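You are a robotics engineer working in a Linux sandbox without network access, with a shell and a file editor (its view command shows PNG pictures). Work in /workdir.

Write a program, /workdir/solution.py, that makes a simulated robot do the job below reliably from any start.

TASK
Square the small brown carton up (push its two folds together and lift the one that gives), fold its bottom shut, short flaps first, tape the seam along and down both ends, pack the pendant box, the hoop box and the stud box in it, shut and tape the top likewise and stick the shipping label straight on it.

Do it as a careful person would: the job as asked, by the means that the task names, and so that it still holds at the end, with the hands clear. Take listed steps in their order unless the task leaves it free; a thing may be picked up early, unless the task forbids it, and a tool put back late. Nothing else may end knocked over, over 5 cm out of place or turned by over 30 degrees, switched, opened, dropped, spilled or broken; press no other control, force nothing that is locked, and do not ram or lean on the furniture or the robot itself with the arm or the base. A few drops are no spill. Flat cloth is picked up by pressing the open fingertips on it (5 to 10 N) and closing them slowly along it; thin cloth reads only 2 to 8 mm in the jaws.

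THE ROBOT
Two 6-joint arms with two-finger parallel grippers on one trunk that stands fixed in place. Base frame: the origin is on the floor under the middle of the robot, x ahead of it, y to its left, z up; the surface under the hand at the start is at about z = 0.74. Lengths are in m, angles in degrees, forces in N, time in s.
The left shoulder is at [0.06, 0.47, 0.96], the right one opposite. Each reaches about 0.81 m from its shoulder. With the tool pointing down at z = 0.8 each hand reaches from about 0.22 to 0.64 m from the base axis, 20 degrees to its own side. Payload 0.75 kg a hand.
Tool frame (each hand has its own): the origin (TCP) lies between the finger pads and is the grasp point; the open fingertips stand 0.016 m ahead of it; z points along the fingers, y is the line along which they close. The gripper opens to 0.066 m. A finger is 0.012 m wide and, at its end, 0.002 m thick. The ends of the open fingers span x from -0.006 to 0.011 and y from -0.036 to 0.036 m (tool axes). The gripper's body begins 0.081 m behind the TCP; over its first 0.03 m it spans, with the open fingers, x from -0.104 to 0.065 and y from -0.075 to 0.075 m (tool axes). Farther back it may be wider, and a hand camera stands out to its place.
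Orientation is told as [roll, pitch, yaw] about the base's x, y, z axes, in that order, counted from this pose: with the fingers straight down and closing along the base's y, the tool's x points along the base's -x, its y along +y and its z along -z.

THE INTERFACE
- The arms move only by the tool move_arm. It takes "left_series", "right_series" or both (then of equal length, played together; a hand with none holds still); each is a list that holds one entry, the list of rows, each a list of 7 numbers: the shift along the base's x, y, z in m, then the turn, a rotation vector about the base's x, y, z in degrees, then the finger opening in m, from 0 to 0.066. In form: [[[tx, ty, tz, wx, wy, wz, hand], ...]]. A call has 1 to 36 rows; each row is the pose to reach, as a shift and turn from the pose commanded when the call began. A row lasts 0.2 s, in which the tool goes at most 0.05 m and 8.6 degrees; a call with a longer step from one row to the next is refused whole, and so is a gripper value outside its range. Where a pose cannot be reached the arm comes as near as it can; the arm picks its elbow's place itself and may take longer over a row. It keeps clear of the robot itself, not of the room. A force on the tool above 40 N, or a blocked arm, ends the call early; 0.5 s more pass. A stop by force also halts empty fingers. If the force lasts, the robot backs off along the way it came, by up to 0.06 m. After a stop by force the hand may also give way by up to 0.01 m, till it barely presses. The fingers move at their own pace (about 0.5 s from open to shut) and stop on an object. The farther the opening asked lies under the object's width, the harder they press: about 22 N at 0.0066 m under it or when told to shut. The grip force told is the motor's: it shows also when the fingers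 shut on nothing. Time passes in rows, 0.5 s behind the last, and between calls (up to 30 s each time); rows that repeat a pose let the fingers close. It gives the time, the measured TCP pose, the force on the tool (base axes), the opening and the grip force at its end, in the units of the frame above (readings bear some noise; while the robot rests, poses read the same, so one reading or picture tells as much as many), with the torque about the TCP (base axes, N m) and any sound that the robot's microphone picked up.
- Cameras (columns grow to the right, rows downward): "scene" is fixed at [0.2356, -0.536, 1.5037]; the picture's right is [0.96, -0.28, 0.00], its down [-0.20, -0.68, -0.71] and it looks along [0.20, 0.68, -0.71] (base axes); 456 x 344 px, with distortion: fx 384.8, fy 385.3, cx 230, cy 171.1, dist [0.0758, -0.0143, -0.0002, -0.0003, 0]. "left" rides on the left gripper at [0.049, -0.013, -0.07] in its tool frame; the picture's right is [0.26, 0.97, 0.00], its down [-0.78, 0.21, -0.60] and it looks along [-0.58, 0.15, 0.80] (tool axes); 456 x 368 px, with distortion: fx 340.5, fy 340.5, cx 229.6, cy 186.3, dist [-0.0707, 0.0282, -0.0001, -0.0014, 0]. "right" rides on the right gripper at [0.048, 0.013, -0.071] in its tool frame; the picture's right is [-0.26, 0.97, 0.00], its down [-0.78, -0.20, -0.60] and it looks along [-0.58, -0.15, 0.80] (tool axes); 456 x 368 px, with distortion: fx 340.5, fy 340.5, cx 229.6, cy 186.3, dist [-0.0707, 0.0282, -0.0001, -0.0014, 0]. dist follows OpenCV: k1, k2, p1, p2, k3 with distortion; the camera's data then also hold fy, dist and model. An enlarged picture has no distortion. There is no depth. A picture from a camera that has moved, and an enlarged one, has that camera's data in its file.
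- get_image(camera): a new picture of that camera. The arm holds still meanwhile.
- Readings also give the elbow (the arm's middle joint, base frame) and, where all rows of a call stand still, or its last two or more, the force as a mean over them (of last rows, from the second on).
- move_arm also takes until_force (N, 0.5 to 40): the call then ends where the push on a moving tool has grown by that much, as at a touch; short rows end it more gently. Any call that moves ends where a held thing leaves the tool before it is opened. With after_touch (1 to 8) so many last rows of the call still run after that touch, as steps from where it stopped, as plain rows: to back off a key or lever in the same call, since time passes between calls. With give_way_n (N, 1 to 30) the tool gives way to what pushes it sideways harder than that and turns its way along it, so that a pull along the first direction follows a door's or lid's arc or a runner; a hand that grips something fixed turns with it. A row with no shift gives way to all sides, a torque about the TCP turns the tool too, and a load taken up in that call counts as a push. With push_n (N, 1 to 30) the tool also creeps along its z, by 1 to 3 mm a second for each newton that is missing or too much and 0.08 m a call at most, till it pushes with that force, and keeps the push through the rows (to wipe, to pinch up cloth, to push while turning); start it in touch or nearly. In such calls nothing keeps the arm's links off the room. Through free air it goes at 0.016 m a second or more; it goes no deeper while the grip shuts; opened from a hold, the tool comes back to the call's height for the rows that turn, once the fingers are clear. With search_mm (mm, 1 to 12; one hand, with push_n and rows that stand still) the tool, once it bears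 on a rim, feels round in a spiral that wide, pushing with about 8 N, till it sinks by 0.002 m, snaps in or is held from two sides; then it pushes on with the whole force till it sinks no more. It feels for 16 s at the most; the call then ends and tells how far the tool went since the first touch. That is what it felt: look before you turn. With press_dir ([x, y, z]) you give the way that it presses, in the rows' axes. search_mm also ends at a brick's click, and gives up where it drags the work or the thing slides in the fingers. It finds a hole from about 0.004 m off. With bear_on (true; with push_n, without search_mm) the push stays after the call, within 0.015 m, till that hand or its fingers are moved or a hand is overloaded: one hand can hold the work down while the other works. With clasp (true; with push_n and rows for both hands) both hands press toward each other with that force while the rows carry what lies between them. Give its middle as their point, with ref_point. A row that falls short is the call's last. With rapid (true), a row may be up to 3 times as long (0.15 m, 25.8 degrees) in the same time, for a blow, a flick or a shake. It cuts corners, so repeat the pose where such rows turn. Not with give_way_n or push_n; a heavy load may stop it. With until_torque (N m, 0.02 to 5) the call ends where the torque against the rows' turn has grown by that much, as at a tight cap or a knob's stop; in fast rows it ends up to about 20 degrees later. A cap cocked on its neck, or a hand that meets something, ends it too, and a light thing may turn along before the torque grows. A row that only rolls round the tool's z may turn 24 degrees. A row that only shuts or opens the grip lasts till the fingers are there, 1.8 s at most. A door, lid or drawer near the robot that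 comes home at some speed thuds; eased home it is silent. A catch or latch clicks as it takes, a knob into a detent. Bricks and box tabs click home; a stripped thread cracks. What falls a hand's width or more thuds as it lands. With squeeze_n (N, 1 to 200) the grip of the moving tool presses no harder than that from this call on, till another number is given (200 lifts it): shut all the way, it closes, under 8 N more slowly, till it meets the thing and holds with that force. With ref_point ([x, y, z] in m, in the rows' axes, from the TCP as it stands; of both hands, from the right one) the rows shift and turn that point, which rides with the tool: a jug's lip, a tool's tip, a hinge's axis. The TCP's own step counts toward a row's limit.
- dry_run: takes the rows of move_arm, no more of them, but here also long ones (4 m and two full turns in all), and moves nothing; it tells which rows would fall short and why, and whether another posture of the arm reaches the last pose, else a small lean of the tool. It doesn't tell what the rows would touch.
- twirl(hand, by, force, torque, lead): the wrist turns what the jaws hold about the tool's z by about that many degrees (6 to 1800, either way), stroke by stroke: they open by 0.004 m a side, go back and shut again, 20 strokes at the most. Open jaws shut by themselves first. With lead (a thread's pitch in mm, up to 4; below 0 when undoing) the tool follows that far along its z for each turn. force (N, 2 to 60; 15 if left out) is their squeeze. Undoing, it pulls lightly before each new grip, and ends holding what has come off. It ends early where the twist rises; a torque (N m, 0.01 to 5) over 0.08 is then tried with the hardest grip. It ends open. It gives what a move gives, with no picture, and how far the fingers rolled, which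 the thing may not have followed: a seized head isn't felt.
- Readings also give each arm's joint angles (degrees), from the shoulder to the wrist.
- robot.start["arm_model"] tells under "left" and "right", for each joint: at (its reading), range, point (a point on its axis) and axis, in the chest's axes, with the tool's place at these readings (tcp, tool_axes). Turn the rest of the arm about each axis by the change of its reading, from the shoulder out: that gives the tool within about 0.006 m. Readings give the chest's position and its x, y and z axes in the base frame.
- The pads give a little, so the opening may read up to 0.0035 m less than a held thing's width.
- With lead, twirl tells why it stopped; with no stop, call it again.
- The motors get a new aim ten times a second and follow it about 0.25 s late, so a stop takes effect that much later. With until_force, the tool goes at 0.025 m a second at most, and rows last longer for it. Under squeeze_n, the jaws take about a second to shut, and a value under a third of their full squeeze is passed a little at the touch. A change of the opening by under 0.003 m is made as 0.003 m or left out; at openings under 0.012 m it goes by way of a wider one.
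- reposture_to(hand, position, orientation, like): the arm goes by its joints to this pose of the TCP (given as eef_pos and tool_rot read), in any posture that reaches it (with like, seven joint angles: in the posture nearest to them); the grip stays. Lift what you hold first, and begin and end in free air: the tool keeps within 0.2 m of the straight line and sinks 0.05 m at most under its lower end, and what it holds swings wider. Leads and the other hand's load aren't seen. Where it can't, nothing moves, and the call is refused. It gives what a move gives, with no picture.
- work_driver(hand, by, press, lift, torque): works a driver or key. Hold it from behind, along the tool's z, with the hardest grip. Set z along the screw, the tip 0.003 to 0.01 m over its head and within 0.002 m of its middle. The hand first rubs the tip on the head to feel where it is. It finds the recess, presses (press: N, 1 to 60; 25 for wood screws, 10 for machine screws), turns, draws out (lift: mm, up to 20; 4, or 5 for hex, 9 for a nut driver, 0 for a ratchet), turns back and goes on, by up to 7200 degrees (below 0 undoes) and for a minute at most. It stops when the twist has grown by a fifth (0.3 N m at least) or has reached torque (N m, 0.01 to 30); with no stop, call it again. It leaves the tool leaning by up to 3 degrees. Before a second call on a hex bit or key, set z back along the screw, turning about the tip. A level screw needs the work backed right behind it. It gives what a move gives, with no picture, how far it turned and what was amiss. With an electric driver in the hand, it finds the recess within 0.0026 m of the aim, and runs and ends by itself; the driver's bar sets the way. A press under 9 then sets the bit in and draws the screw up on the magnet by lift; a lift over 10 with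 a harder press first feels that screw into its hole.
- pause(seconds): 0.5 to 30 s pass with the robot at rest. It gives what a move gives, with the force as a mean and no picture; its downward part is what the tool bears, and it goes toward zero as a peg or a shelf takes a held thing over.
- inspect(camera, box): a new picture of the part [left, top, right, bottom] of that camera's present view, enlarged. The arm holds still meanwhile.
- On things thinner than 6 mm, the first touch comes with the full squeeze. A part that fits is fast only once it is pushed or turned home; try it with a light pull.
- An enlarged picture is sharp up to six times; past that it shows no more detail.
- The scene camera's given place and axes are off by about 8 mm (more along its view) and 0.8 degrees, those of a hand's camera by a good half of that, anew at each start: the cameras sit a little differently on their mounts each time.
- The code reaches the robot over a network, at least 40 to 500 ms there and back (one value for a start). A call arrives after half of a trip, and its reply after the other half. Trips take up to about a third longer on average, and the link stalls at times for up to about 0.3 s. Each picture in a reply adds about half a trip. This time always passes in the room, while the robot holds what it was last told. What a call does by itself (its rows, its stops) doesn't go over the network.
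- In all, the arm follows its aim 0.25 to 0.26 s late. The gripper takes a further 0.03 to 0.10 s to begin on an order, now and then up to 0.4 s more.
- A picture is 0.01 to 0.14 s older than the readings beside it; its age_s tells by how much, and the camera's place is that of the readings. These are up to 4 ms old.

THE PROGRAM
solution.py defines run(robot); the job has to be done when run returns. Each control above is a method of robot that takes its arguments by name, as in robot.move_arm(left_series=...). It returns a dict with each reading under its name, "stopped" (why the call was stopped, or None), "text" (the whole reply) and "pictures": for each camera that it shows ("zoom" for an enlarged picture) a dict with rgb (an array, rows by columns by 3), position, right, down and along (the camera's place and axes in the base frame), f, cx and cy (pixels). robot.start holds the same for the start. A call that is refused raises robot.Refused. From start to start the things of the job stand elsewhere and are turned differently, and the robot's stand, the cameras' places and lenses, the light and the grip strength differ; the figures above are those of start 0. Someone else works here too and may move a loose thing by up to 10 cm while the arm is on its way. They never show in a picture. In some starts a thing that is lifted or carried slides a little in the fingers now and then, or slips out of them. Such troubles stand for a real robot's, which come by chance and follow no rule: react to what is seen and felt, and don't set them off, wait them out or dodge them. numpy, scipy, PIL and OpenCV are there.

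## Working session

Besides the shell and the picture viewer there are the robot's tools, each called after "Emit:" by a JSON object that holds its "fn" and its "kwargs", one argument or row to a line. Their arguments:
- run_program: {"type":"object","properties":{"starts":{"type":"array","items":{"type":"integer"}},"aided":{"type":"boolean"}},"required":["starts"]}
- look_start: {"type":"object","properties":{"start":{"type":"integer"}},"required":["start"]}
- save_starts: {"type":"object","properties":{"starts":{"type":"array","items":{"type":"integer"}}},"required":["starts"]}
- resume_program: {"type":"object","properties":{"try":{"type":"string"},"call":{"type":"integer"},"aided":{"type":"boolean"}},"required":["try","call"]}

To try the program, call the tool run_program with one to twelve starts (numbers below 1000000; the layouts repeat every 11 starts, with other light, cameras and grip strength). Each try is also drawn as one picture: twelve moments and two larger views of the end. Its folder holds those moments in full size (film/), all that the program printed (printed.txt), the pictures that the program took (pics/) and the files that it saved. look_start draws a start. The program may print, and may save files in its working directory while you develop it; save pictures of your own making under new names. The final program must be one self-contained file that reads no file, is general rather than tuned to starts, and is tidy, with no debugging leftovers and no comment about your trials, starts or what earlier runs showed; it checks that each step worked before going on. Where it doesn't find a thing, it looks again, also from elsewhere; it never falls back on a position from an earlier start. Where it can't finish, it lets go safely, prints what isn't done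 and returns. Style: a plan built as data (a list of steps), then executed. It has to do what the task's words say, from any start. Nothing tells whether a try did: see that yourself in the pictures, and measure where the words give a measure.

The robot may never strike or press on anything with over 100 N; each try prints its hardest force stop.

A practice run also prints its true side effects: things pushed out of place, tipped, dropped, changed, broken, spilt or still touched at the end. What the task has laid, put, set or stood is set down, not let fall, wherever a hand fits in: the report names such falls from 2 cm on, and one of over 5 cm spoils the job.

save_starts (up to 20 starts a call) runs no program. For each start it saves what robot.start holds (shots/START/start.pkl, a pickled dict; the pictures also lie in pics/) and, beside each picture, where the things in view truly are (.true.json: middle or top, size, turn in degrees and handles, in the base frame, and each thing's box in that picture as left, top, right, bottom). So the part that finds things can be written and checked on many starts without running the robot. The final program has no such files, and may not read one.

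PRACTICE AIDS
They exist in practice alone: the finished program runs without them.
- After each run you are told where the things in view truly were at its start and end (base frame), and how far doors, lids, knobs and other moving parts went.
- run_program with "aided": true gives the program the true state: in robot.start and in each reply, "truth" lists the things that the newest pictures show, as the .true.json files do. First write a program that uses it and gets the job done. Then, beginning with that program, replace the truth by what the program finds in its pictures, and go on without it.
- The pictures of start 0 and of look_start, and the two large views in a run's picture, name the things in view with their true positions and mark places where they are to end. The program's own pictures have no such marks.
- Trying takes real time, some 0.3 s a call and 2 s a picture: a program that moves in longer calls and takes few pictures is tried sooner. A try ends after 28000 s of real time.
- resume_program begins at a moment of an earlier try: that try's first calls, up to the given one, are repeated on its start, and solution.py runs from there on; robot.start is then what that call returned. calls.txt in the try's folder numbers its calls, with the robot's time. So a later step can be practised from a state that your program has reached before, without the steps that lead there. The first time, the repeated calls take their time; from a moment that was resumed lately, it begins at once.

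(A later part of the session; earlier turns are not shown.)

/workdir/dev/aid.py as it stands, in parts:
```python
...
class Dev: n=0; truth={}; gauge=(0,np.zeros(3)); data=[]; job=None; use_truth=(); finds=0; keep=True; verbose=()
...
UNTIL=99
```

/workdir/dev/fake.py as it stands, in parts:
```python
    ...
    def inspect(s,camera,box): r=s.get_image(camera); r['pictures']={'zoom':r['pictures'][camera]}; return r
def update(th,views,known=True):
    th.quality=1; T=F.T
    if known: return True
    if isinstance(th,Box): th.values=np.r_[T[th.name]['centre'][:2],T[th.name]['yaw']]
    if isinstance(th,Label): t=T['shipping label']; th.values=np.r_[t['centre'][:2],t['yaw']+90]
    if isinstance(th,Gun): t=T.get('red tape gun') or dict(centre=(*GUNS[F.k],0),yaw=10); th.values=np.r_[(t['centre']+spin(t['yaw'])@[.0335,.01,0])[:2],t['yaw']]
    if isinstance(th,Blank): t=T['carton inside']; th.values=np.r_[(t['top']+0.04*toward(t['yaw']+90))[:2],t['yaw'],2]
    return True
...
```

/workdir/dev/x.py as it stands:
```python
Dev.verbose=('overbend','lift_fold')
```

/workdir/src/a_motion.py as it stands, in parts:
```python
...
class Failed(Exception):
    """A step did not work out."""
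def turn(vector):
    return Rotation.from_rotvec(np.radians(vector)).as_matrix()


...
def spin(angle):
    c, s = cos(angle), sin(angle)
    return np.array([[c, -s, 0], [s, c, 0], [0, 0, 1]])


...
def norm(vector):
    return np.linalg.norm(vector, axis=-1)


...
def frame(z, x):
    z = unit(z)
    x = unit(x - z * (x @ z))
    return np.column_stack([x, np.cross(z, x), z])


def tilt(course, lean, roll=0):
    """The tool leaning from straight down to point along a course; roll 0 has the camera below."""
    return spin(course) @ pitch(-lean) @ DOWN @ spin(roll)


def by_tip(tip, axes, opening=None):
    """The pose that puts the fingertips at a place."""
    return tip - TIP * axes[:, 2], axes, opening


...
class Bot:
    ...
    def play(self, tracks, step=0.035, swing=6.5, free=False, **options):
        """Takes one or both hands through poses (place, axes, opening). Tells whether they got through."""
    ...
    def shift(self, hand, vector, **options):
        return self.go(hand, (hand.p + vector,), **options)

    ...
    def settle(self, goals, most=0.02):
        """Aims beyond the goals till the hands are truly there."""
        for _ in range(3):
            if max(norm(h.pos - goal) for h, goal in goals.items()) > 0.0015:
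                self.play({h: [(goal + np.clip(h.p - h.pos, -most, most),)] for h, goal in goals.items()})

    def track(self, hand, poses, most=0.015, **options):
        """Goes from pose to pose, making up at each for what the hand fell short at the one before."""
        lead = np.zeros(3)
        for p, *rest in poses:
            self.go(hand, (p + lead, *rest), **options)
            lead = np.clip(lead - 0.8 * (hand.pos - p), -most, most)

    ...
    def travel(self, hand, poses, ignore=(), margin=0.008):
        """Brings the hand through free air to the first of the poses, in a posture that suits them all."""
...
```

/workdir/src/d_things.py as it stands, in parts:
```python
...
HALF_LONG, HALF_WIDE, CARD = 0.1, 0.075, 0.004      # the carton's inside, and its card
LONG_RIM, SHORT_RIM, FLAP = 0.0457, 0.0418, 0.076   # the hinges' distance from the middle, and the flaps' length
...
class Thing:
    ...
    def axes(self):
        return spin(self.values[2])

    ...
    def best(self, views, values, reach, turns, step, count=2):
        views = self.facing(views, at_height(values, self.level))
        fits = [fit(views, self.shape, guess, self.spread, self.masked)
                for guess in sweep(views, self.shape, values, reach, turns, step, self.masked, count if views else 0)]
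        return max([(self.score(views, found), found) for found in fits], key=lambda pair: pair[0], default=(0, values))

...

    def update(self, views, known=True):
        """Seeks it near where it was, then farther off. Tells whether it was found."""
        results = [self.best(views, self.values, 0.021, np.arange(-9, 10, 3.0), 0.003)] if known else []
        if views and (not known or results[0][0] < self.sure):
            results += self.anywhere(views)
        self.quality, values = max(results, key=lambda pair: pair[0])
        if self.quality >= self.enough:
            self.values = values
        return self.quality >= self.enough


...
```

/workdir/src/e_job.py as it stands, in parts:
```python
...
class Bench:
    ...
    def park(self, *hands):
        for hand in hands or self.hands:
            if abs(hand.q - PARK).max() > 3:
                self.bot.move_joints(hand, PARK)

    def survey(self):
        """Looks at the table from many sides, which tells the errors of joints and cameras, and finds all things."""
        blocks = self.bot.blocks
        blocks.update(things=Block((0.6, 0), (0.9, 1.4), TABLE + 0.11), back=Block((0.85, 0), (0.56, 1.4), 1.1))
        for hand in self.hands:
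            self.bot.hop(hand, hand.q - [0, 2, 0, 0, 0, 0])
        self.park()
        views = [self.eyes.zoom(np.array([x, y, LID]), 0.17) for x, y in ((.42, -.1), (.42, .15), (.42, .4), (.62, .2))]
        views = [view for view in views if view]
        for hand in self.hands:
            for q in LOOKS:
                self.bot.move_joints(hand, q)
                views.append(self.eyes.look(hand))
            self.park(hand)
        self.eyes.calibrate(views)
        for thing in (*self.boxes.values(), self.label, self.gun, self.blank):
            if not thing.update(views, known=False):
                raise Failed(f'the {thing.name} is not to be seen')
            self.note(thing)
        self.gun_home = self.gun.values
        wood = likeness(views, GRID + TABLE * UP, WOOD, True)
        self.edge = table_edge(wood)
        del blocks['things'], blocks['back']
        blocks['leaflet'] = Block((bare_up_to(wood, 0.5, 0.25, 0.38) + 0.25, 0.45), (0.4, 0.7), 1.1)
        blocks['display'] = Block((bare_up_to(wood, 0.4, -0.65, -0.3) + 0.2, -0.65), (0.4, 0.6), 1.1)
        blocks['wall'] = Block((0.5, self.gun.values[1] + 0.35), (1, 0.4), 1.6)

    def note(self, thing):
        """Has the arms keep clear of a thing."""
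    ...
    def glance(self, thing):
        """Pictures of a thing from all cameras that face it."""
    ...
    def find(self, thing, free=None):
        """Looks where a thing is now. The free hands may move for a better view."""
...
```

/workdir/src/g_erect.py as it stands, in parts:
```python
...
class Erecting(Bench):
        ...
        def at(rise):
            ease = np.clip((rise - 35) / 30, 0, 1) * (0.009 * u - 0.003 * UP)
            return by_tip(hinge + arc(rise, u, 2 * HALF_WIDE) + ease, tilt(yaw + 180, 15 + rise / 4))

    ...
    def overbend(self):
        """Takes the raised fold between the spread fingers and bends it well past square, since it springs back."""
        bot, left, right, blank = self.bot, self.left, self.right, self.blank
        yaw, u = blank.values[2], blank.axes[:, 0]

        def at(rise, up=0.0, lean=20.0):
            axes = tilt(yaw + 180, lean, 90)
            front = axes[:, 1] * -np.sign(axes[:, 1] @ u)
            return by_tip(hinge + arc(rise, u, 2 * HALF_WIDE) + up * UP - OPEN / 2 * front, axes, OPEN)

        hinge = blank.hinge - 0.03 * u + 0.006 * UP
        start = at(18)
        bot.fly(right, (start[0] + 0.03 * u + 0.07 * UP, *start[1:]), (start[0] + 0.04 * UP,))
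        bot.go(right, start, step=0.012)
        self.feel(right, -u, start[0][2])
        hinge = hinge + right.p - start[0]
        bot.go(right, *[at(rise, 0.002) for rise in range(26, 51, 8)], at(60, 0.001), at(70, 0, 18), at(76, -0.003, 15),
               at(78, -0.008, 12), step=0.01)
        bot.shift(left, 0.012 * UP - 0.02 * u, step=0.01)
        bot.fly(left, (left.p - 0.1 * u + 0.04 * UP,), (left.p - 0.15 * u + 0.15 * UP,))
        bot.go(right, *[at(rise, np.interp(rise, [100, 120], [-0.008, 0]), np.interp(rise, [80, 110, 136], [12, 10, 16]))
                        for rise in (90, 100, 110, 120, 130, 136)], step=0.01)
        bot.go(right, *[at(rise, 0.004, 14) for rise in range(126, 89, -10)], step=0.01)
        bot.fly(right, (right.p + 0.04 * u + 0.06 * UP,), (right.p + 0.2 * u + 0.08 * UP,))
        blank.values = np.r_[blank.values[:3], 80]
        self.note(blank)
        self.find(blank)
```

```bash
cd /workdir
python3 - <<'E'
s=open('src/g_erect.py').read()
old=s[s.index("        bot.go(right, *[at(rise, 0.002)"):s.index("        bot.shift(left")]
new='''        bot.go(right, *[at(rise, 0.002) for rise in range(26, 51, 8)], step=0.01)
        heel = left.p + left.R @ [-0.006, 0, TIP]
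        bot.go(left, *[by_tip(heel + 0.006 * axes[:, 0], axes) for axes in (tilt(yaw, lean, 180) for lean in (25, 31, 37))], swing=3)
        bot.go(right, at(60, 0.001), at(70, 0, 18), at(80, -0.001, 15), at(87, -0.003, 12), at(90, -0.006, 12), step=0.01)
'''
s=s.replace(old,new).replace("[-0.008, 0]), np.interp(rise, [80, 110, 136]","[-0.007, 0]), np.interp(rise, [90, 110, 136]").replace("for rise in (90, 100, 110,","for rise in (100, 110,")
open('src/g_erect.py','w').write(s)
E
python3 dev/fake.py 5 2 2>&1 | cut -c1-250; echo "Dev.verbose=('overbend',)" > dev/x.py; grep "==" runs/073_start16/printed.txt; grep -c . runs/073_start16/calls.txt
```

```text
-- 5 edge 0.180 tip [ 0.468 -0.05 ] leaflet 0.62 display 0.44
   calls 138 rows 340 pics 46 1s
-- 2 edge 0.290 tip [ 0.574 -0.08 ] leaflet 0.62 display 0.53
   calls 147 rows 347 pics 46 1s
== 3 ('lift_fold',) done: call 215 t 296
== 4 ('overbend',) done: call 243 t 336
243
```

Emit:
{"fn": "resume_program", "kwargs": {
  "try": "073_start16",
  "call": 215,
  "aided": true
}}

```text
start 16: the program ran to its end; ended at 336 s after 33 calls; force stops 0; side effects: none; picture: runs/074_start16/film.png
truly, at the start (base frame, m): pendant box middle [0.284, -0.09, 0.757], turned -120.0 degrees; small brown carton inside top [0.28, 0.275, 0.818], turned -90.0 degrees; hoop box middle [0.411, -0.108, 0.757], turned -144.0 degrees; stud box middle [0.503, 0.13, 0.757], turned 129.0 degrees; shipping label middle [0.513, -0.05, 0.815], turned -90.0 degrees; small brown carton left top flap middle [0.4, 0.3, 0.748], turned to 0.0 degrees (shut 90.0, open 0.0); small brown carton front top flap middle [0.404, 0.275, 0.742], turned to 0.0 degrees (shut 90.0, open 0.0); small brown carton left wall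 middle [0.32, 0.3, 0.748], turned to 2.0 degrees (shut 90.0, open 0.0); small brown carton left bottom flap middle [0.24, 0.3, 0.748], turned to 0.0 degrees (shut 90.0, open 0.0); small brown carton back top flap middle [0.404, 0.125, 0.751], turned to 0.0 degrees (shut 90.0, open 0.0); red tape gun middle [0.354, 0.504, 0.769], turned 10.0 degrees; small brown carton back wall middle [0.32, 0.125, 0.751], turned to 178.0 degrees (shut 90.0, open 0.0); small brown carton right top flap middle [0.4, 0.1, 0.744], turned to -0.0 degrees (shut 90.0, open 0.0); small brown carton right wall middle [0.32, 0.1, 0.744], turned to 2.0 degrees (shut 90.0, open 0.0); small brown carton back bottom flap middle [0.236, 0.125, 0.751], turned to 0.0 degrees (shut 90.0, open 0.0); leaflet middle [0.689, 0.28, 0.873], turned -90.0 degrees
truly, at the end (base frame, m): small brown carton middle [0.323, 0.072, 0.742], turned -89.0 degrees; pendant box middle [0.296, -0.595, 0.757], turned -89.0 degrees; small brown carton inside top [0.283, 0.071, 0.818], turned -89.0 degrees; hoop box middle [0.297, -0.488, 0.757], turned -89.0 degrees; stud box middle [0.297, -0.378, 0.757], turned 92.0 degrees; shipping label middle [0.513, -0.05, 0.815], turned -90.0 degrees; small brown carton left wall middle [0.322, 0.16, 0.818], turned to 79.4 degrees (shut 90.0, open 0.0); small brown carton left top flap middle [0.402, 0.161, 0.818], turned to 0.0 degrees (shut 90.0, open 0.0); small brown carton left bottom flap middle [0.242, 0.159, 0.818], turned to 0.0 degrees (shut 90.0, open 0.0); small brown carton right wall middle [0.325, -0.044, 0.817], turned to 79.4 degrees (shut 90.0, open 0.0); red tape gun middle [0.354, 0.504, 0.769], turned 10.0 degrees; small brown carton right bottom flap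 middle [0.245, -0.045, 0.817], turned to 0.0 degrees (shut 90.0, open 0.0); small brown carton right top flap middle [0.405, -0.042, 0.817], turned to -0.0 degrees (shut 90.0, open 0.0); small brown carton back wall middle [0.323, 0.044, 0.893], turned to 100.6 degrees (shut 90.0, open 0.0); small brown carton back bottom flap middle [0.24, 0.043, 0.893], turned to 0.4 degrees (shut 90.0, open 0.0); small brown carton back top flap middle [0.407, 0.046, 0.893], turned to 0.0 degrees (shut 90.0, open 0.0)
truly, parts that move: small brown carton left top flap turns from 90 (shut) to 0 (open) degrees: 0 at the start, 0 to 0 on the way, 0 at the end; small brown carton front top flap turns from 90 (shut) to 0 (open) degrees: 0 at the start, 0 to 0.1 on the way, 0.1 at the end; small brown carton left wall turns from 90 (shut) to 0 (open) degrees: 2 at the start, 2 to 135 on the way, 79.4 at the end; small brown carton left bottom flap turns from 90 (shut) to 0 (open) degrees: 0 at the start, 0 to 0 on the way, 0 at the end; small brown carton back top flap turns from 90 (shut) to 0 (open) degrees: 0 at the start, 0 to 0 on the way, 0 at the end; small brown carton back wall turns from 90 (shut) to 0 (open) degrees: 178 at the start, 45 to 178 on the way, 100.6 at the end; small brown carton right top flap turns from 90 (shut) to 0 (open) degrees: -0 at the start, -0 to -0 on the way, -0 at the end; small brown carton right wall turns from 90 (shut) to 0 (open) degrees: 2 at the start, 2 to 135 on the way, 79.4 at the end
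resumed 073_start16/mark_03_29 0.09
 217 overbe:71 r [ 0.316 -0.199  0.839] lag [0 2 1] F [-4 -4  1] w 0.0660 | c [ 0.318 -0.018  0.777] yaw -91 phi 26 
 219 overbe:72 r [ 0.314 -0.202  0.796] lag [-2 -1 -2] F [1 1 4] w 0.0660 | c [ 0.318 -0.022  0.766] yaw -91 phi 18 
 229 feel(9) r [ 0.32  -0.163  0.797] lag [ 3 -7 -3] F [ -4 -10   3] w 0.0660 | c [ 0.319 -0.022  0.767] yaw -91 phi 18 
 231 overbe:75 r [ 0.323 -0.115  0.87 ] lag [ 6 -5 -1] F [-2 -7  0] w 0.0660 | c [0.32  0.002 0.803] yaw -90 phi 53 
 233 overbe:77 l [0.317 0.169 0.754] lag [ 1 -1  1] F [ 2 -1  7] w 0.0000 | c [0.318 0.005 0.803] yaw -91 phi 53 
 235 overbe:78 r [ 0.324 -0.015  0.906] lag [ 6 -2  3] F [ -4 -10   4] w 0.0660 | c [0.321 0.056 0.818] yaw -90 phi 94 
 237 overbe:79 l [0.317 0.19  0.764] lag [ 1  0 -1] F [ 5 -3 -6] w 0.0000 | c [0.321 0.056 0.818] yaw -89 phi 95 
 239 overbe:80 l [0.32  0.338 0.916] lag [ 3 -2  1] F [ 0  0 -6] w 0.0000 | c [0.321 0.057 0.818] yaw -89 phi 95 
 241 overbe:81 r [0.323 0.093 0.867] lag [ 5 -1  6] F [ -6 -15   8] w 0.0660 | c [0.322 0.127 0.796] yaw -90 phi 135 
 243 overbe:83 r [0.319 0.    0.904] lag [ 1 -2 -7] F [ 7 12  0] w 0.0660 | c [0.321 0.081 0.818] yaw -90 phi 98 
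 245 overbe:84 r [ 0.315 -0.197  0.99 ] lag [-1  0 -1] F [5 6 1] w 0.0660 | c [0.321 0.056 0.817] yaw -90 phi 79 
  f18 carton s q0.76 [0.322 0.071] [-90, 78] err [1, 1, 0, -1] 0s
== 4 ('overbend',) done: call 248 t 336
```

```bash
cd /workdir; python3 - <<'E'
s=open('src/g_erect.py').read()
s=s.replace("[90, 110, 136], [12, 10, 16]","[90, 110, 143], [12, 10, 22]").replace("(100, 110, 120, 130, 136)","(100, 110, 120, 130, 137, 143)").replace("range(126, 89, -10)","range(132, 91, -10)").replace("at(rise, 0.004, 14)","at(rise, 0.004, 16)").replace("blank.values[:3], 80]","blank.values[:3], 86]")
s+='''
    def clasp(self, thing, route, offset=0.0):
        """Clasps the carton by its ends between the spread fingertips of both hands, and carries it.
        The route gives its middle, its axes (along, bottom to top, across) and the hands' lean toward its top."""
        def pose(hand, middle, axes, lean, gap, up=0.0):
            tip = middle + axes @ [-hand.sign * gap, 0, offset] + up * UP
            return by_tip(tip, axes @ frame([hand.sign * cos(lean), sin(lean), 0], -Y), OPEN)

        def both(stops, gap, **options):
            self.bot.play({hand: [pose(hand, *stop, gap) for stop in stops] for hand in self.hands}, **options)

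        wall = HALF_LONG + CARD
        for _ in range(4):
            stops = route()
            for hand in self.hands:
                self.bot.travel(hand, [pose(hand, *stops[0], wall + 0.06, 0.04), *[pose(hand, *stop, wall) for stop in stops]],
                                [thing.name, 'label', 'tape gun'], 0.002)
            self.find(thing)
            if all(norm(pose(hand, *route()[0], wall + 0.06, 0.04)[0] - hand.p) < 0.02 for hand in self.hands):
                break
        first, *stops = route()
        both([first], wall + 0.04, free=True)
        both([first], wall + 0.022, free=True, step=0.01)
        both([first], wall - 0.011, free=True, step=0.008)
        tips = [hand.pos + TIP * hand.rot[:, 2] for hand in self.hands]
        gap = (tips[1] - tips[0]) @ first[1][:, 0] / 2
        for hand in self.hands:
            hand.p = pose(hand, *first, gap)[0]
        both(stops[:-1], gap, step=0.015, swing=5)
        both(stops[-1:], gap, step=0.004)
        both(stops[-1:], gap + 0.022, step=0.006, free=True)
        self.bot.play({hand: [pose(hand, *stops[-1], wall + 0.03), pose(hand, *stops[-1], wall + 0.06, 0.04)]
                       for hand in self.hands}, free=True, step=0.015)

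    def work_place(self):
        """Where both hands reach all flaps and the gun can pass: x, y and yaw."""
        return np.array([max(0.4, self.edge + 0.125), 0.14, -104])

    def stand_up(self):
        """Stands the open carton on its top flaps, with its bottom up."""
        blank, carton, (x, y, yaw) = self.blank, self.carton, self.work_place()

        def route():
            middle = blank.centre + CARD * UP + arc(blank.values[3], blank.axes[:, 0], HALF_WIDE)
            stops = [(middle, blank.axes, 15), (middle + 0.018 * UP, blank.axes, 15)]
            for angle in range(0, 91, 10):
                height = TABLE + 0.018 + (LONG_RIM + FLAP) * sin(angle) + (HALF_WIDE + CARD) * cos(angle)
                place = np.interp(angle, [0, 90], [max(middle[0], 0.335), x]), y, height
                stops.append((np.array(place), spin(np.interp(angle, [0, 90], [-90, yaw])) @ turn(-angle * X), 15))
            return stops + [(stops[-1][0] - 0.018 * UP, *stops[-1][1:])]

        self.clasp(blank, route, 0.022)
        carton.values = np.r_[x, y, yaw, 90, 0, 0, 0, 0]
        self.find(carton)
'''
open('src/g_erect.py','w').write(s)

s=open('src/d_things.py').read()
s=s.replace('''    def update(self, views, known=True):
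        """Seeks it near where it was, then farther off. Tells whether it was found."""
        results = [self.best(views, self.values, 0.021, np.arange(-9, 10, 3.0), 0.003)] if known else []
        if views and (not known or results[0][0] < self.sure):''','''    def update(self, views, near=True, far=True):
        """Seeks it near where it was, then farther off. Tells whether it was found."""
        results = [self.best(views, self.values, 0.021, np.arange(-9, 10, 3.0), 0.003) if near else (0, self.values)]
        if views and far and results[0][0] < self.sure:''')
open('src/d_things.py','w').write(s)
s=open('src/e_job.py').read()
s=s.replace("known=False","near=False")
open('src/e_job.py','w').write(s)
s=open('dev/fake.py').read()
s=s.replace("def update(th,views,known=True):","def update(th,views,near=True,far=True):").replace("if known: return","if near: return")
open('dev/fake.py','w').write(s)
E
cat > src/h_close.py <<'E'


# ---------------------------------------------------------------- folding the flaps

# A level finger bears on a short flap's edge and takes it in: inward and up from the hinge, and the hand's lean.
SHORT_FOLD = [(-0.02, 0.11, 88), (0.015, 0.1, 88), (0.015, 0.082, 88), (0.055, 0.069, 88), (0.072, 0.055, 88),
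              (0.078, 0.038, 82), (0.07, 0.018, 74), (0.055, 0.002, 66), (0.05, -0.002, 60)]


def flank(point, course, lean, opening, back=0.0):
    """The pose that lays the fingers' lower side on a point, so far back from their tips."""
    axes = tilt(course, lean, 180)
    return by_tip(point + (0.006 + 0.123 * back) * axes[:, 0] + back * axes[:, 2], axes, opening)


class Folding(Bench):
    def on_carton(self, u, n, z):
        """A point given along, across and above the middle of the carton's rim."""
        return self.carton.centre + self.carton.axes @ [u, n, z]

    def watch(self, *folds):
        """Looks how the carton has shifted under the hands, which stay where they are."""
        self.carton.values = np.r_[self.carton.values[:4], folds]
        self.carton.update(self.glance(self.carton), far=False)
        self.note(self.carton)

    def at_short_flap(self, hand, inward, up, lean):
        course = self.carton.values[2] + 90 - 90 * hand.sign
        return flank(self.on_carton(hand.sign * (inward - HALF_LONG - CARD / 2), 0, up), course, lean, 0.04)

    def fold_short_flaps(self):
        """Presses both short flaps down at once, so that their pushes cancel."""
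        bot = self.bot
        for hand in self.hands:
            bot.travel(hand, [self.at_short_flap(hand, *stop) for stop in SHORT_FOLD], ['carton', 'label'])
        self.find(self.carton, ())
        paths = {hand: [self.at_short_flap(hand, *stop) for stop in SHORT_FOLD] for hand in self.hands}
        bot.play({hand: path[:2] for hand, path in paths.items()}, free=True, step=0.012)
        bot.play({hand: path[2:] for hand, path in paths.items()}, step=0.006, swing=3)
        bot.settle({hand: hand.p for hand in self.hands})

    def hold_short_flaps(self):
        """The left hand takes over both short flaps from above, which frees the right one."""
        bot, left, right = self.bot, self.left, self.right

        def holding(fold, up=0.0, across=0.048):
            n = self.carton.axes[:, 1]
            return by_tip(self.on_carton(0.067 * (sin(fold) - 1), across, 0.067 * cos(fold) + up + 0.002), frame(0.2 * n - UP, -n), OPEN)

        bot.go(left, self.at_short_flap(left, 0.045, 0.025, 66), self.at_short_flap(left, 0.03, 0.05, 70), step=0.012)
        bot.fly(left, self.at_short_flap(left, 0, 0.11, 70))
        self.watch(45, 90, 0, 0)
        path = [holding(50, 0.06, 0.03), holding(50, 0.012), *map(holding, (50, 60, 75, 95))]
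        bot.travel(left, path, ['carton'])
        bot.fly(left, path[1])
        bot.go(left, *path[2:], step=0.005)
        bot.go(right, self.at_short_flap(right, 0.04, 0.02, 66), self.at_short_flap(right, 0, 0.05, 70), step=0.012)
        bot.fly(right, self.at_short_flap(right, -0.05, 0.09, 75))
        self.watch(92, 92, 0, 0)

    def fold_long_flaps(self):
        """Folds the near long flap over the short ones, then the far one. Let go, they keep the short ones down."""
        bot, left, right, hinge = self.bot, self.left, self.right, HALF_WIDE + CARD / 2

        def near(fold, lean, up=0.0, back=0.0):
            edge = self.on_carton(0.05, FLAP * sin(fold) - hinge - back, CARD + FLAP * cos(fold) + up)
            return flank(edge, self.carton.values[2] + 120, lean, 0, 0.018)

        def far(fold, off=0.007, up=0.0):
            n, radius = self.carton.axes[:, 1], np.interp(fold, [0, 40], [0.06, 0.055])
            tip = self.on_carton(-0.045, hinge, CARD + up) + arc(90 - fold, -n, radius) + arc(180 - fold, -n, off)
            return by_tip(tip, frame(0.55 * n - UP, -n), OPEN)

        path = [near(0, 88, 0.03, 0.04), near(0, 88, 0.02, 0.01), near(0, 88, 0.003, 0.01), near(22, 88, -0.004),
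                near(42, 88, -0.005), near(58, 82, -0.003), near(75, 73), near(92, 64), near(92, 64)]
        bot.travel(right, path, ['carton'])
        bot.fly(right, path[1])
        bot.go(right, *path[2:5], step=0.008)
        if right.lag[2] > 0.016:
            raise Failed('the near long flap is stuck')
        bot.fly(left, (left.p + 0.105 * UP - 0.02 * self.carton.axes[:, 1],))
        bot.track(right, path[5:], step=0.008, swing=3)
        self.watch(92, 92, 88, 0)
        bot.fly(left, far(0, 0.04, 0.03))
        bot.fly(left, far(0, 0.04))
        bot.track(left, [far(0, 0.025), far(20, 0.012), far(40), far(60, 0.005), far(78, 0.003), far(93, 0.002)], 0.008, step=0.008)
        bot.go(left, far(70), far(50), far(35), far(35, 0.01, 0.05), step=0.015)
        bot.go(right, near(70, 73), near(50, 80), near(35, 85), near(35, 85, 0.02), step=0.015)
        bot.fly(right, near(35, 85, 0.04, 0.08))
        self.carton.values = np.r_[self.carton.values[:4], 88, 88, 50, 38]
        self.note(self.carton)
        self.park()
        self.find(self.carton)
E
cat > src/y_plan.py <<'E'


# ---------------------------------------------------------------- the plan

class Job(Boxes, Erecting, Folding):
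    pass


PLAN = [
    ('find the things', 'survey'),
    ('set the boxes aside', 'clear_boxes'),
    ('slide the flat carton into reach', 'slide_blank'),
    ('lift the fold that gives', 'lift_fold'),
    ('square the carton up', 'overbend'),
    ('stand the carton bottom up', 'stand_up'),
    ('fold the short flaps', 'fold_short_flaps'),
    ('fold the short flaps', 'hold_short_flaps'),
    ('fold the long flaps', 'fold_long_flaps'),
]
E
python3 dev/fake.py 0 2 4 5 2>&1 | cut -c1-300
```

```text
-- 0 edge 0.245 tip [ 0.491 -0.066] leaflet 0.62 display 0.49
   hold_short_flaps {'hold_short_flaps:56 arms': 21, 'hold_short_flaps:57 arms': 21}
   fold_long_flaps {'fold_long_flaps:78 arms': 11}
   calls 198 rows 542 pics 56 2s
-- 2 edge 0.290 tip [ 0.574 -0.08 ] leaflet 0.62 display 0.53
   hold_short_flaps {'hold_short_flaps:56 arms': 19, 'hold_short_flaps:57 arms': 21}
   fold_long_flaps {'fold_long_flaps:78 arms': 10}
   calls 211 rows 563 pics 58 2s
-- 4 edge 0.200 tip [0.55  0.062] leaflet 0.62 display 0.44
   hold_short_flaps {'hold_short_flaps:56 arms': 21, 'hold_short_flaps:57 arms': 21}
   fold_long_flaps {'fold_long_flaps:78 arms': 11}
   calls 220 rows 580 pics 61 2s
-- 5 edge 0.180 tip [ 0.468 -0.05 ] leaflet 0.62 display 0.44
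   hold_short_flaps {'hold_short_flaps:56 arms': 21, 'hold_short_flaps:57 arms': 21}
   fold_long_flaps {'fold_long_flaps:78 arms': 11}
   calls 202 rows 558 pics 58 2s
```

```bash
cd /workdir; ls; wc -l src/*.py dev/*.py; cat dev/x.py; cat solution.py
```

```text
dev
pics
runs
shots
solution.py
src
start0
  396 src/a_motion.py
  198 src/b_sight.py
  157 src/c_fit.py
  203 src/d_things.py
  146 src/e_job.py
   65 src/f_boxes.py
  141 src/g_erect.py
   93 src/h_close.py
   19 src/y_plan.py
  128 dev/aid.py
    5 dev/cal.py
   28 dev/data.py
   68 dev/fake.py
    0 dev/fakes.py
   27 dev/finds.py
   12 dev/lay.py
   14 dev/mont.py
   16 dev/rect.py
   17 dev/t5.py
    1 dev/x.py
   32 dev/x049.py
   16 dev/x055.py
   22 dev/x057.py
   19 dev/x065.py
   17 dev/x068.py
 1840 total
Dev.verbose=('overbend',)
import sys; sys.path.insert(0,'/workdir/dev')
exec(open('/workdir/dev/aid.py').read())
exec(open('/workdir/dev/x.py').read())
```

```bash
cd /workdir; cat src/a_motion.py
```

```text
import functools
import itertools
import re

import cv2
import numpy as np
from scipy.optimize import least_squares
from scipy.sparse import coo_matrix
from scipy.sparse.csgraph import connected_components
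from scipy.spatial.transform import Rotation

# ---------------------------------------------------------------- geometry

TABLE = 0.74
X, Y, UP = np.eye(3)
DOWN = np.diag([-1.0, 1.0, -1.0])   # the tool's axes with the fingers straight down
OPEN = 0.066                        # widest opening of the fingers
TIP = 0.016                         # the fingertips stand this far ahead of the TCP


class Failed(Exception):
    """A step did not work out."""


def turn(vector):
    return Rotation.from_rotvec(np.radians(vector)).as_matrix()


def turn_of(matrix):
    return np.degrees(Rotation.from_matrix(matrix).as_rotvec())


def spin(angle):
    c, s = cos(angle), sin(angle)
    return np.array([[c, -s, 0], [s, c, 0], [0, 0, 1]])


def pitch(angle):
    c, s = cos(angle), sin(angle)
    return np.array([[c, 0, s], [0, 1, 0], [-s, 0, c]])


def cos(angle):
    return np.cos(np.radians(angle))


def sin(angle):
    return np.sin(np.radians(angle))


def atan(y, x):
    return np.degrees(np.arctan2(y, x))


def wrap(angle, period=360):
    return (angle + period / 2) % period - period / 2


def norm(vector):
    return np.linalg.norm(vector, axis=-1)


def unit(vector):
    return np.asarray(vector, float) / norm(vector)[..., None]


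def heading(vector):
    return atan(vector[1], vector[0])


def toward(angle):
    return np.array([cos(angle), sin(angle), 0])


def at_height(point, z):
    return np.array([point[0], point[1], z])


def arc(angle, along, radius):
    """The point at that angle above a level direction."""
    return radius * (cos(angle) * along + sin(angle) * UP)


def frame(z, x):
    z = unit(z)
    x = unit(x - z * (x @ z))
    return np.column_stack([x, np.cross(z, x), z])


def tilt(course, lean, roll=0):
    """The tool leaning from straight down to point along a course; roll 0 has the camera below."""
    return spin(course) @ pitch(-lean) @ DOWN @ spin(roll)


def by_tip(tip, axes, opening=None):
    """The pose that puts the fingertips at a place."""
    return tip - TIP * axes[:, 2], axes, opening


# ---------------------------------------------------------------- arms

JOINTS = [0, 1, 3, 4, 5, 6]                         # the readings that belong to real joints
UPPER_ARM, FOREARM, WRIST = (0.0596, 0.3), 0.3, 0.1997
LAG = np.array([.25, .68, .55, .22, .18, .35])      # degrees that friction holds each joint back
GRIPPER = np.array([(0, -.036, .016), (0, .036, .016), (0, 0, .016), (-.104, 0, -.085), (-.104, 0, -.125),
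                    (.065, 0, -.065), (.065, 0, -.1), (-.02, -.075, -.085), (-.02, .075, -.085),
                    (.02, -.075, -.085), (.02, .075, -.085), (.04, 0, -.2), (-.04, 0, -.2),
                    (0, .04, -.2), (0, -.04, -.2)])


class Hand:
    """One arm. p, R, w and q are what is wanted of it, pos and rot where it truly is."""

    def __init__(self, bot, side):
        self.bot, self.side = bot, side
        self.sign = 1 if side == 'left' else -1
        model = bot.last['arm_model'][side]
        self.shoulder = np.add(model['point'][1], bot.last['chest position'])
        self.limits = np.array(model['range'])[JOINTS] + [2, -2]
        self.offset = np.zeros(6)       # true joint angles less their readings
        self.sag = np.zeros(6)          # readings less the command, at rest
        self.way = np.zeros(6)          # the sense in which each joint last turned
        self.load = np.zeros((0, 3))    # outline of what the hand holds, in the tool's axes
        self.w = float(np.clip(self.width, 0, OPEN))
        self.halt()

    def reading(self, name):
        return np.array(self.bot.last[f'{self.side}_{name}'])

    @property
    def width(self):
        return self.reading('gripper_width')

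    @property
    def force(self):
        return self.reading('ft_force')

    @property
    def q_read(self):
        return self.reading('joint angles')[JOINTS]

    @property
    def pose_read(self):
        return self.reading('eef_pos'), Rotation.from_euler('xyz', self.reading('tool_rot'), True).as_matrix() @ DOWN

    @property
    def pos(self):
        return self.pose_read[0] + self.fk(self.q_read + self.offset)[0] - self.fk(self.q_read)[0]

    @property
    def rot(self):
        return self.fk(self.q_read + self.offset)[1]

    @property
    def lag(self):
        return self.pos - self.p

    def chain(self, q):
        base = spin(-self.sign * q[0])
        elbow = self.shoulder + base @ pitch(q[1]) @ [UPPER_ARM[0], 0, UPPER_ARM[1]]
        fore = base @ pitch(q[1] + q[2])
        return elbow, elbow + FOREARM * fore[:, 2], fore @ spin(-self.sign * q[3]) @ pitch(q[4]) @ spin(-self.sign * q[5])

    def fk(self, q):
        _, wrist, axes = self.chain(q)
        return wrist + WRIST * axes[:, 2], axes

    def postures(self, p, axes):
        """The joint angles that reach a pose."""
        d = p - WRIST * axes[:, 2] - self.shoulder
        upper, kink = np.hypot(*UPPER_ARM), atan(*UPPER_ARM)
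        c = (d @ d - upper ** 2 - FOREARM ** 2) / (2 * upper * FOREARM)
        if not -0.88 < c < 0.995:
            return []
        bend = np.degrees(np.arccos(c))
        lift = atan(np.hypot(d[0], d[1]), d[2]) - atan(FOREARM * sin(bend), upper + FOREARM * c) - kink
        m = (spin(heading(d)) @ pitch(lift + bend + kink)).T @ axes
        a, b, g = atan(m[1, 2], m[0, 2]), atan(np.hypot(m[0, 2], m[1, 2]), m[2, 2]), atan(m[2, 1], -m[2, 0])
        both = [np.array([-self.sign * heading(d), lift, bend + kink,
                          wrap(k - self.sign * a), s * b, wrap(k - self.sign * g)]) for k, s in ((0, 1), (180, -1))]
        return [q for q in both if np.all((q > self.limits[:, 0]) & (q < self.limits[:, 1]))]

    def follow(self, q, poses):
        """The joint angles along a path, as far as the arm gets without a change of posture."""
        path = []
        for pose in poses:
            near = [s for s in self.postures(pose[0], pose[1]) if abs(s - q).max() < 50]
            if not near:
                break
            q = near[0]
            path.append(q)
        return path

    def outline(self, q):
        elbow, wrist, axes = self.chain(q)
        tool = wrist + (np.vstack([GRIPPER, self.load]) + [0, 0, WRIST]) @ axes.T
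        return np.vstack([tool, np.linspace(elbow, wrist, 5)[:-1] - 0.03 * UP])

    def halt(self):
        """Takes the place where the arm stands for its command."""
        self.command, self.way = self.pose_read, np.zeros(6)
        self.p, self.R, self.q = self.pos, self.rot, self.q_read + self.offset

    def aim(self, q, way):
        return q - self.offset + LAG * way - self.sag

    def trim(self):
        """At rest in free air, what is left between the wanted and the reached angles is sag."""
        if abs(self.q[4]) > 8:
            self.sag = np.clip(self.sag + self.q_read + self.offset - self.q, -4, 4)


def densify(start, poses, step, swing):
    """Fills in rows between poses for one or both hands; None keeps the value before."""
    now, rows = list(start), []
    for k in range(max(map(len, poses))):
        goals = [[a if b is None else b for a, b in itertools.zip_longest(c, track[min(k, len(track) - 1)])]
                 for c, track in zip(now, poses)]
        turns = [turn_of(g[1] @ c[1].T) for c, g in zip(now, goals)]
        n = max(max(norm(g[0] - c[0]) / step, norm(t) / swing) for c, g, t in zip(now, goals, turns))
        n = max(1, int(np.ceil(n - 1e-6)))
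        for f in np.arange(1, n + 1) / n:
            rows.append([(c[0] + (g[0] - c[0]) * f, turn(t * f) @ c[1], c[2] + (g[2] - c[2]) * f)
                         for c, g, t in zip(now, goals, turns)])
        now = goals
    return list(zip(*rows))


class Block:
    """An upright box that the arms keep clear of."""

    def __init__(self, centre, size, top, yaw=0):
        self.centre, self.half, self.top, self.axes = at_height(centre, 0), np.array(size) / 2, top, spin(yaw)

    def distance(self, points):
        beside = abs((points - self.centre) @ self.axes)[:, :2] - self.half
        return np.c_[beside, points[:, 2] - self.top].max(1).min()


class Bot:
    """Moves the two arms in true coordinates."""

    def __init__(self, robot):
        self.robot, self.last = robot, robot.start
        self.left, self.right = self.hands = Hand(self, 'left'), Hand(self, 'right')
        self.blocks = {'table': Block((1, 0), (1.7, 3), TABLE), 'stand': Block((0, 0), (0.356, 1.3), 0.833)}

    def call(self, name, **arguments):
        reply = getattr(self.robot, name)(**arguments)
        if 'left_eef_pos' in reply:
            self.last = reply
        return reply

    def play(self, tracks, step=0.035, swing=6.5, free=False, **options):
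        """Takes one or both hands through poses (place, axes, opening). Tells whether they got through."""
        hands = list(tracks)
        dense = densify([(h.p, h.R, h.w) for h in hands], [tracks[h] for h in hands], step, swing)
        rows = {h: self.rows(h, poses) for h, poses in zip(hands, dense)}
        for first in range(0, len(dense[0]), 36):
            part = {h: rows[h][first:first + 36] for h in hands}
            series = {f'{h.side}_series': [[[*map(float, p - h.command[0]), *map(float, turn_of(R @ h.command[1].T)),
                                             float(np.clip(pose[2], 0, OPEN))] for (p, R), pose, *_ in part[h]]]
                      for h in hands}
            reply = self.call('move_arm', **series, **options)
            for h in hands:
                h.command, (h.p, h.R, h.w), h.q, h.way = part[h][-1]
            if reply['stopped'] or any('out of reach' in key for key in reply):
                row = re.search(r'row (\d+)', reply['stopped'] or '')
                for h in hands:
                    h.w = part[h][min(int(row[1]), len(part[h])) - 1 if row else -1][1][2]
                    h.halt()
                return False
        if free:
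            for h in hands:
                h.trim()
        return True

    @staticmethod
    def rows(hand, poses):
        path = hand.follow(hand.q, poses)
        if len(path) < len(poses):
            raise Failed(f'the {hand.side} hand cannot reach {np.round(poses[len(path)][0], 3)}')
        rows, last, way, (p, axes) = [], hand.q, hand.way, hand.command
        for pose, q in zip(poses, path):
            way, last = np.clip(way + (q - last) / 0.06, -1, 1), q
            goal = hand.fk(hand.aim(q, way))
            shift, swing = goal[0] - p, turn_of(goal[1] @ axes.T)
            p = p + shift * min(1, 0.049 / (norm(shift) + 1e-9))
            axes = turn(swing * min(1, 8.4 / (norm(swing) + 1e-9))) @ axes
            rows.append(((p, axes), pose, q, way))
        return rows

    def go(self, hand, *poses, **options):
        return self.play({hand: poses}, **options)

    def fly(self, hand, *poses, **options):
        return self.play({hand: poses}, free=True, **options)

    def shift(self, hand, vector, **options):
        return self.go(hand, (hand.p + vector,), **options)

    def grip(self, hand, opening, **options):
        return self.go(hand, (None, None, opening), **options)

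    def settle(self, goals, most=0.02):
        """Aims beyond the goals till the hands are truly there."""
        for _ in range(3):
            if max(norm(h.pos - goal) for h, goal in goals.items()) > 0.0015:
                self.play({h: [(goal + np.clip(h.p - h.pos, -most, most),)] for h, goal in goals.items()})

    def track(self, hand, poses, most=0.015, **options):
        """Goes from pose to pose, making up at each for what the hand fell short at the one before."""
        lead = np.zeros(3)
        for p, *rest in poses:
            self.go(hand, (p + lead, *rest), **options)
            lead = np.clip(lead - 0.8 * (hand.pos - p), -most, most)

    def clearance(self, hand, q, ignore=()):
        points = hand.outline(q)
        return min(block.distance(points) for name, block in self.blocks.items() if name not in ignore)

    def apart(self, hand, q):
        """The distance from the other arm."""
        other = self.hands[hand is self.left]
        return norm(hand.outline(q)[:, None] - other.outline(other.q)).min()

    def posture_for(self, hand, poses, ignore=(), margin=0.008):
        """Joint angles at the first pose from which the arm can go through all poses, or None."""
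        dense = densify([(poses[0][0], poses[0][1], 0)], [poses], 0.03, 8)[0]
        best = None, -np.inf
        for q in hand.postures(*poses[0][:2]):
            path = np.array(hand.follow(q, dense))
            if len(path) == len(dense) and min(self.clearance(hand, s, ignore) for s in path) > margin:
                room = min((path - hand.limits[:, 0]).min(0)[3:].min(), (hand.limits[:, 1] - path).min(0)[3:].min())
                score = min(room, 20) + min(abs(path[:, 4]).min(), 15) - abs(q - hand.q).sum() / 40
                if room > 5 and path[:, 2].min() > 30 and score > best[1]:
                    best = q, score
        return best[0]

    def travel(self, hand, poses, ignore=(), margin=0.008):
        """Brings the hand through free air to the first of the poses, in a posture that suits them all."""
        goal = self.posture_for(hand, poses, ignore, margin)
        if goal is None:
            raise Failed(f'the {hand.side} hand has no posture for {np.round(poses[0][0], 3)}')
        if len(poses[0]) > 2 and poses[0][2] is not None and abs(poses[0][2] - hand.w) > 0.002:
            self.grip(hand, poses[0][2])
        self.move_joints(hand, goal)

    def move_joints(self, hand, goal):
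        """Goes by the joints, over a raised or drawn-back arch where the direct way is not free."""
        along = np.linspace(0, 1, 25)[:, None]
        arch = np.minimum(1, 4 * np.minimum(along, 1 - along))

        def room(q):
            return min(self.clearance(hand, q), self.apart(hand, q) - 0.06)

        wanted = np.minimum(np.linspace(room(hand.q), room(goal), 25) - 0.005, 0.03)
        best = None, -np.inf
        for rise, aside in sorted(itertools.product((0, 10, 20, 35, 50), (0, 15, 35, -15)), key=lambda a: a[0] + abs(a[1])):
            path = hand.q + (goal - hand.q) * along - arch * [aside, rise, 0, 0, 0, 0]
            score = min(room(q) - w for q, w in zip(path, wanted))
            if score > best[1]:
                best = (path if rise or aside else path[[0, -1]]), score
            if score >= 0:
                break
        corners = best[0][[0, 6, 18, 24]] if len(best[0]) > 2 else best[0]
        for a, b in zip(corners, corners[1:]):
            for q in np.linspace(a, b, int(abs(b - a).max() / 70) + 2)[1:]:
                self.hop(hand, q)
        hand.trim()

    def hop(self, hand, q):
        way = np.clip(hand.way + (q - hand.q) / 0.06, -1, 1)
        aim = np.clip(hand.aim(q, way), *hand.limits.T)
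        p, axes = hand.fk(aim)
        try:
            self.call('reposture_to', hand=hand.side, position=p.tolist(), like=np.insert(aim, 2, 0).tolist(),
                      orientation=Rotation.from_matrix(axes @ DOWN).as_euler('xyz', True).tolist())
        except self.robot.Refused as refusal:
            if abs(q - hand.q).max() < 12:
                raise Failed(f'the {hand.side} arm cannot move on: {refusal}')
            self.hop(hand, (hand.q + q) / 2)
            return self.hop(hand, q)
        hand.command, hand.q, hand.way = (p, axes), q, way
        hand.p, hand.R = hand.fk(q)

    def touch(self, hand, direction, distance):
        """Steps along a direction till something stands in the way."""
        push = -hand.force @ direction
        for _ in range(int(distance / 0.003)):
            before = hand.pos
            self.shift(hand, 0.003 * direction)
            push, earlier = -hand.force @ direction, push
            if (hand.pos - before) @ direction < 0.0006 and push > earlier + 3:
                return True
        return False
```

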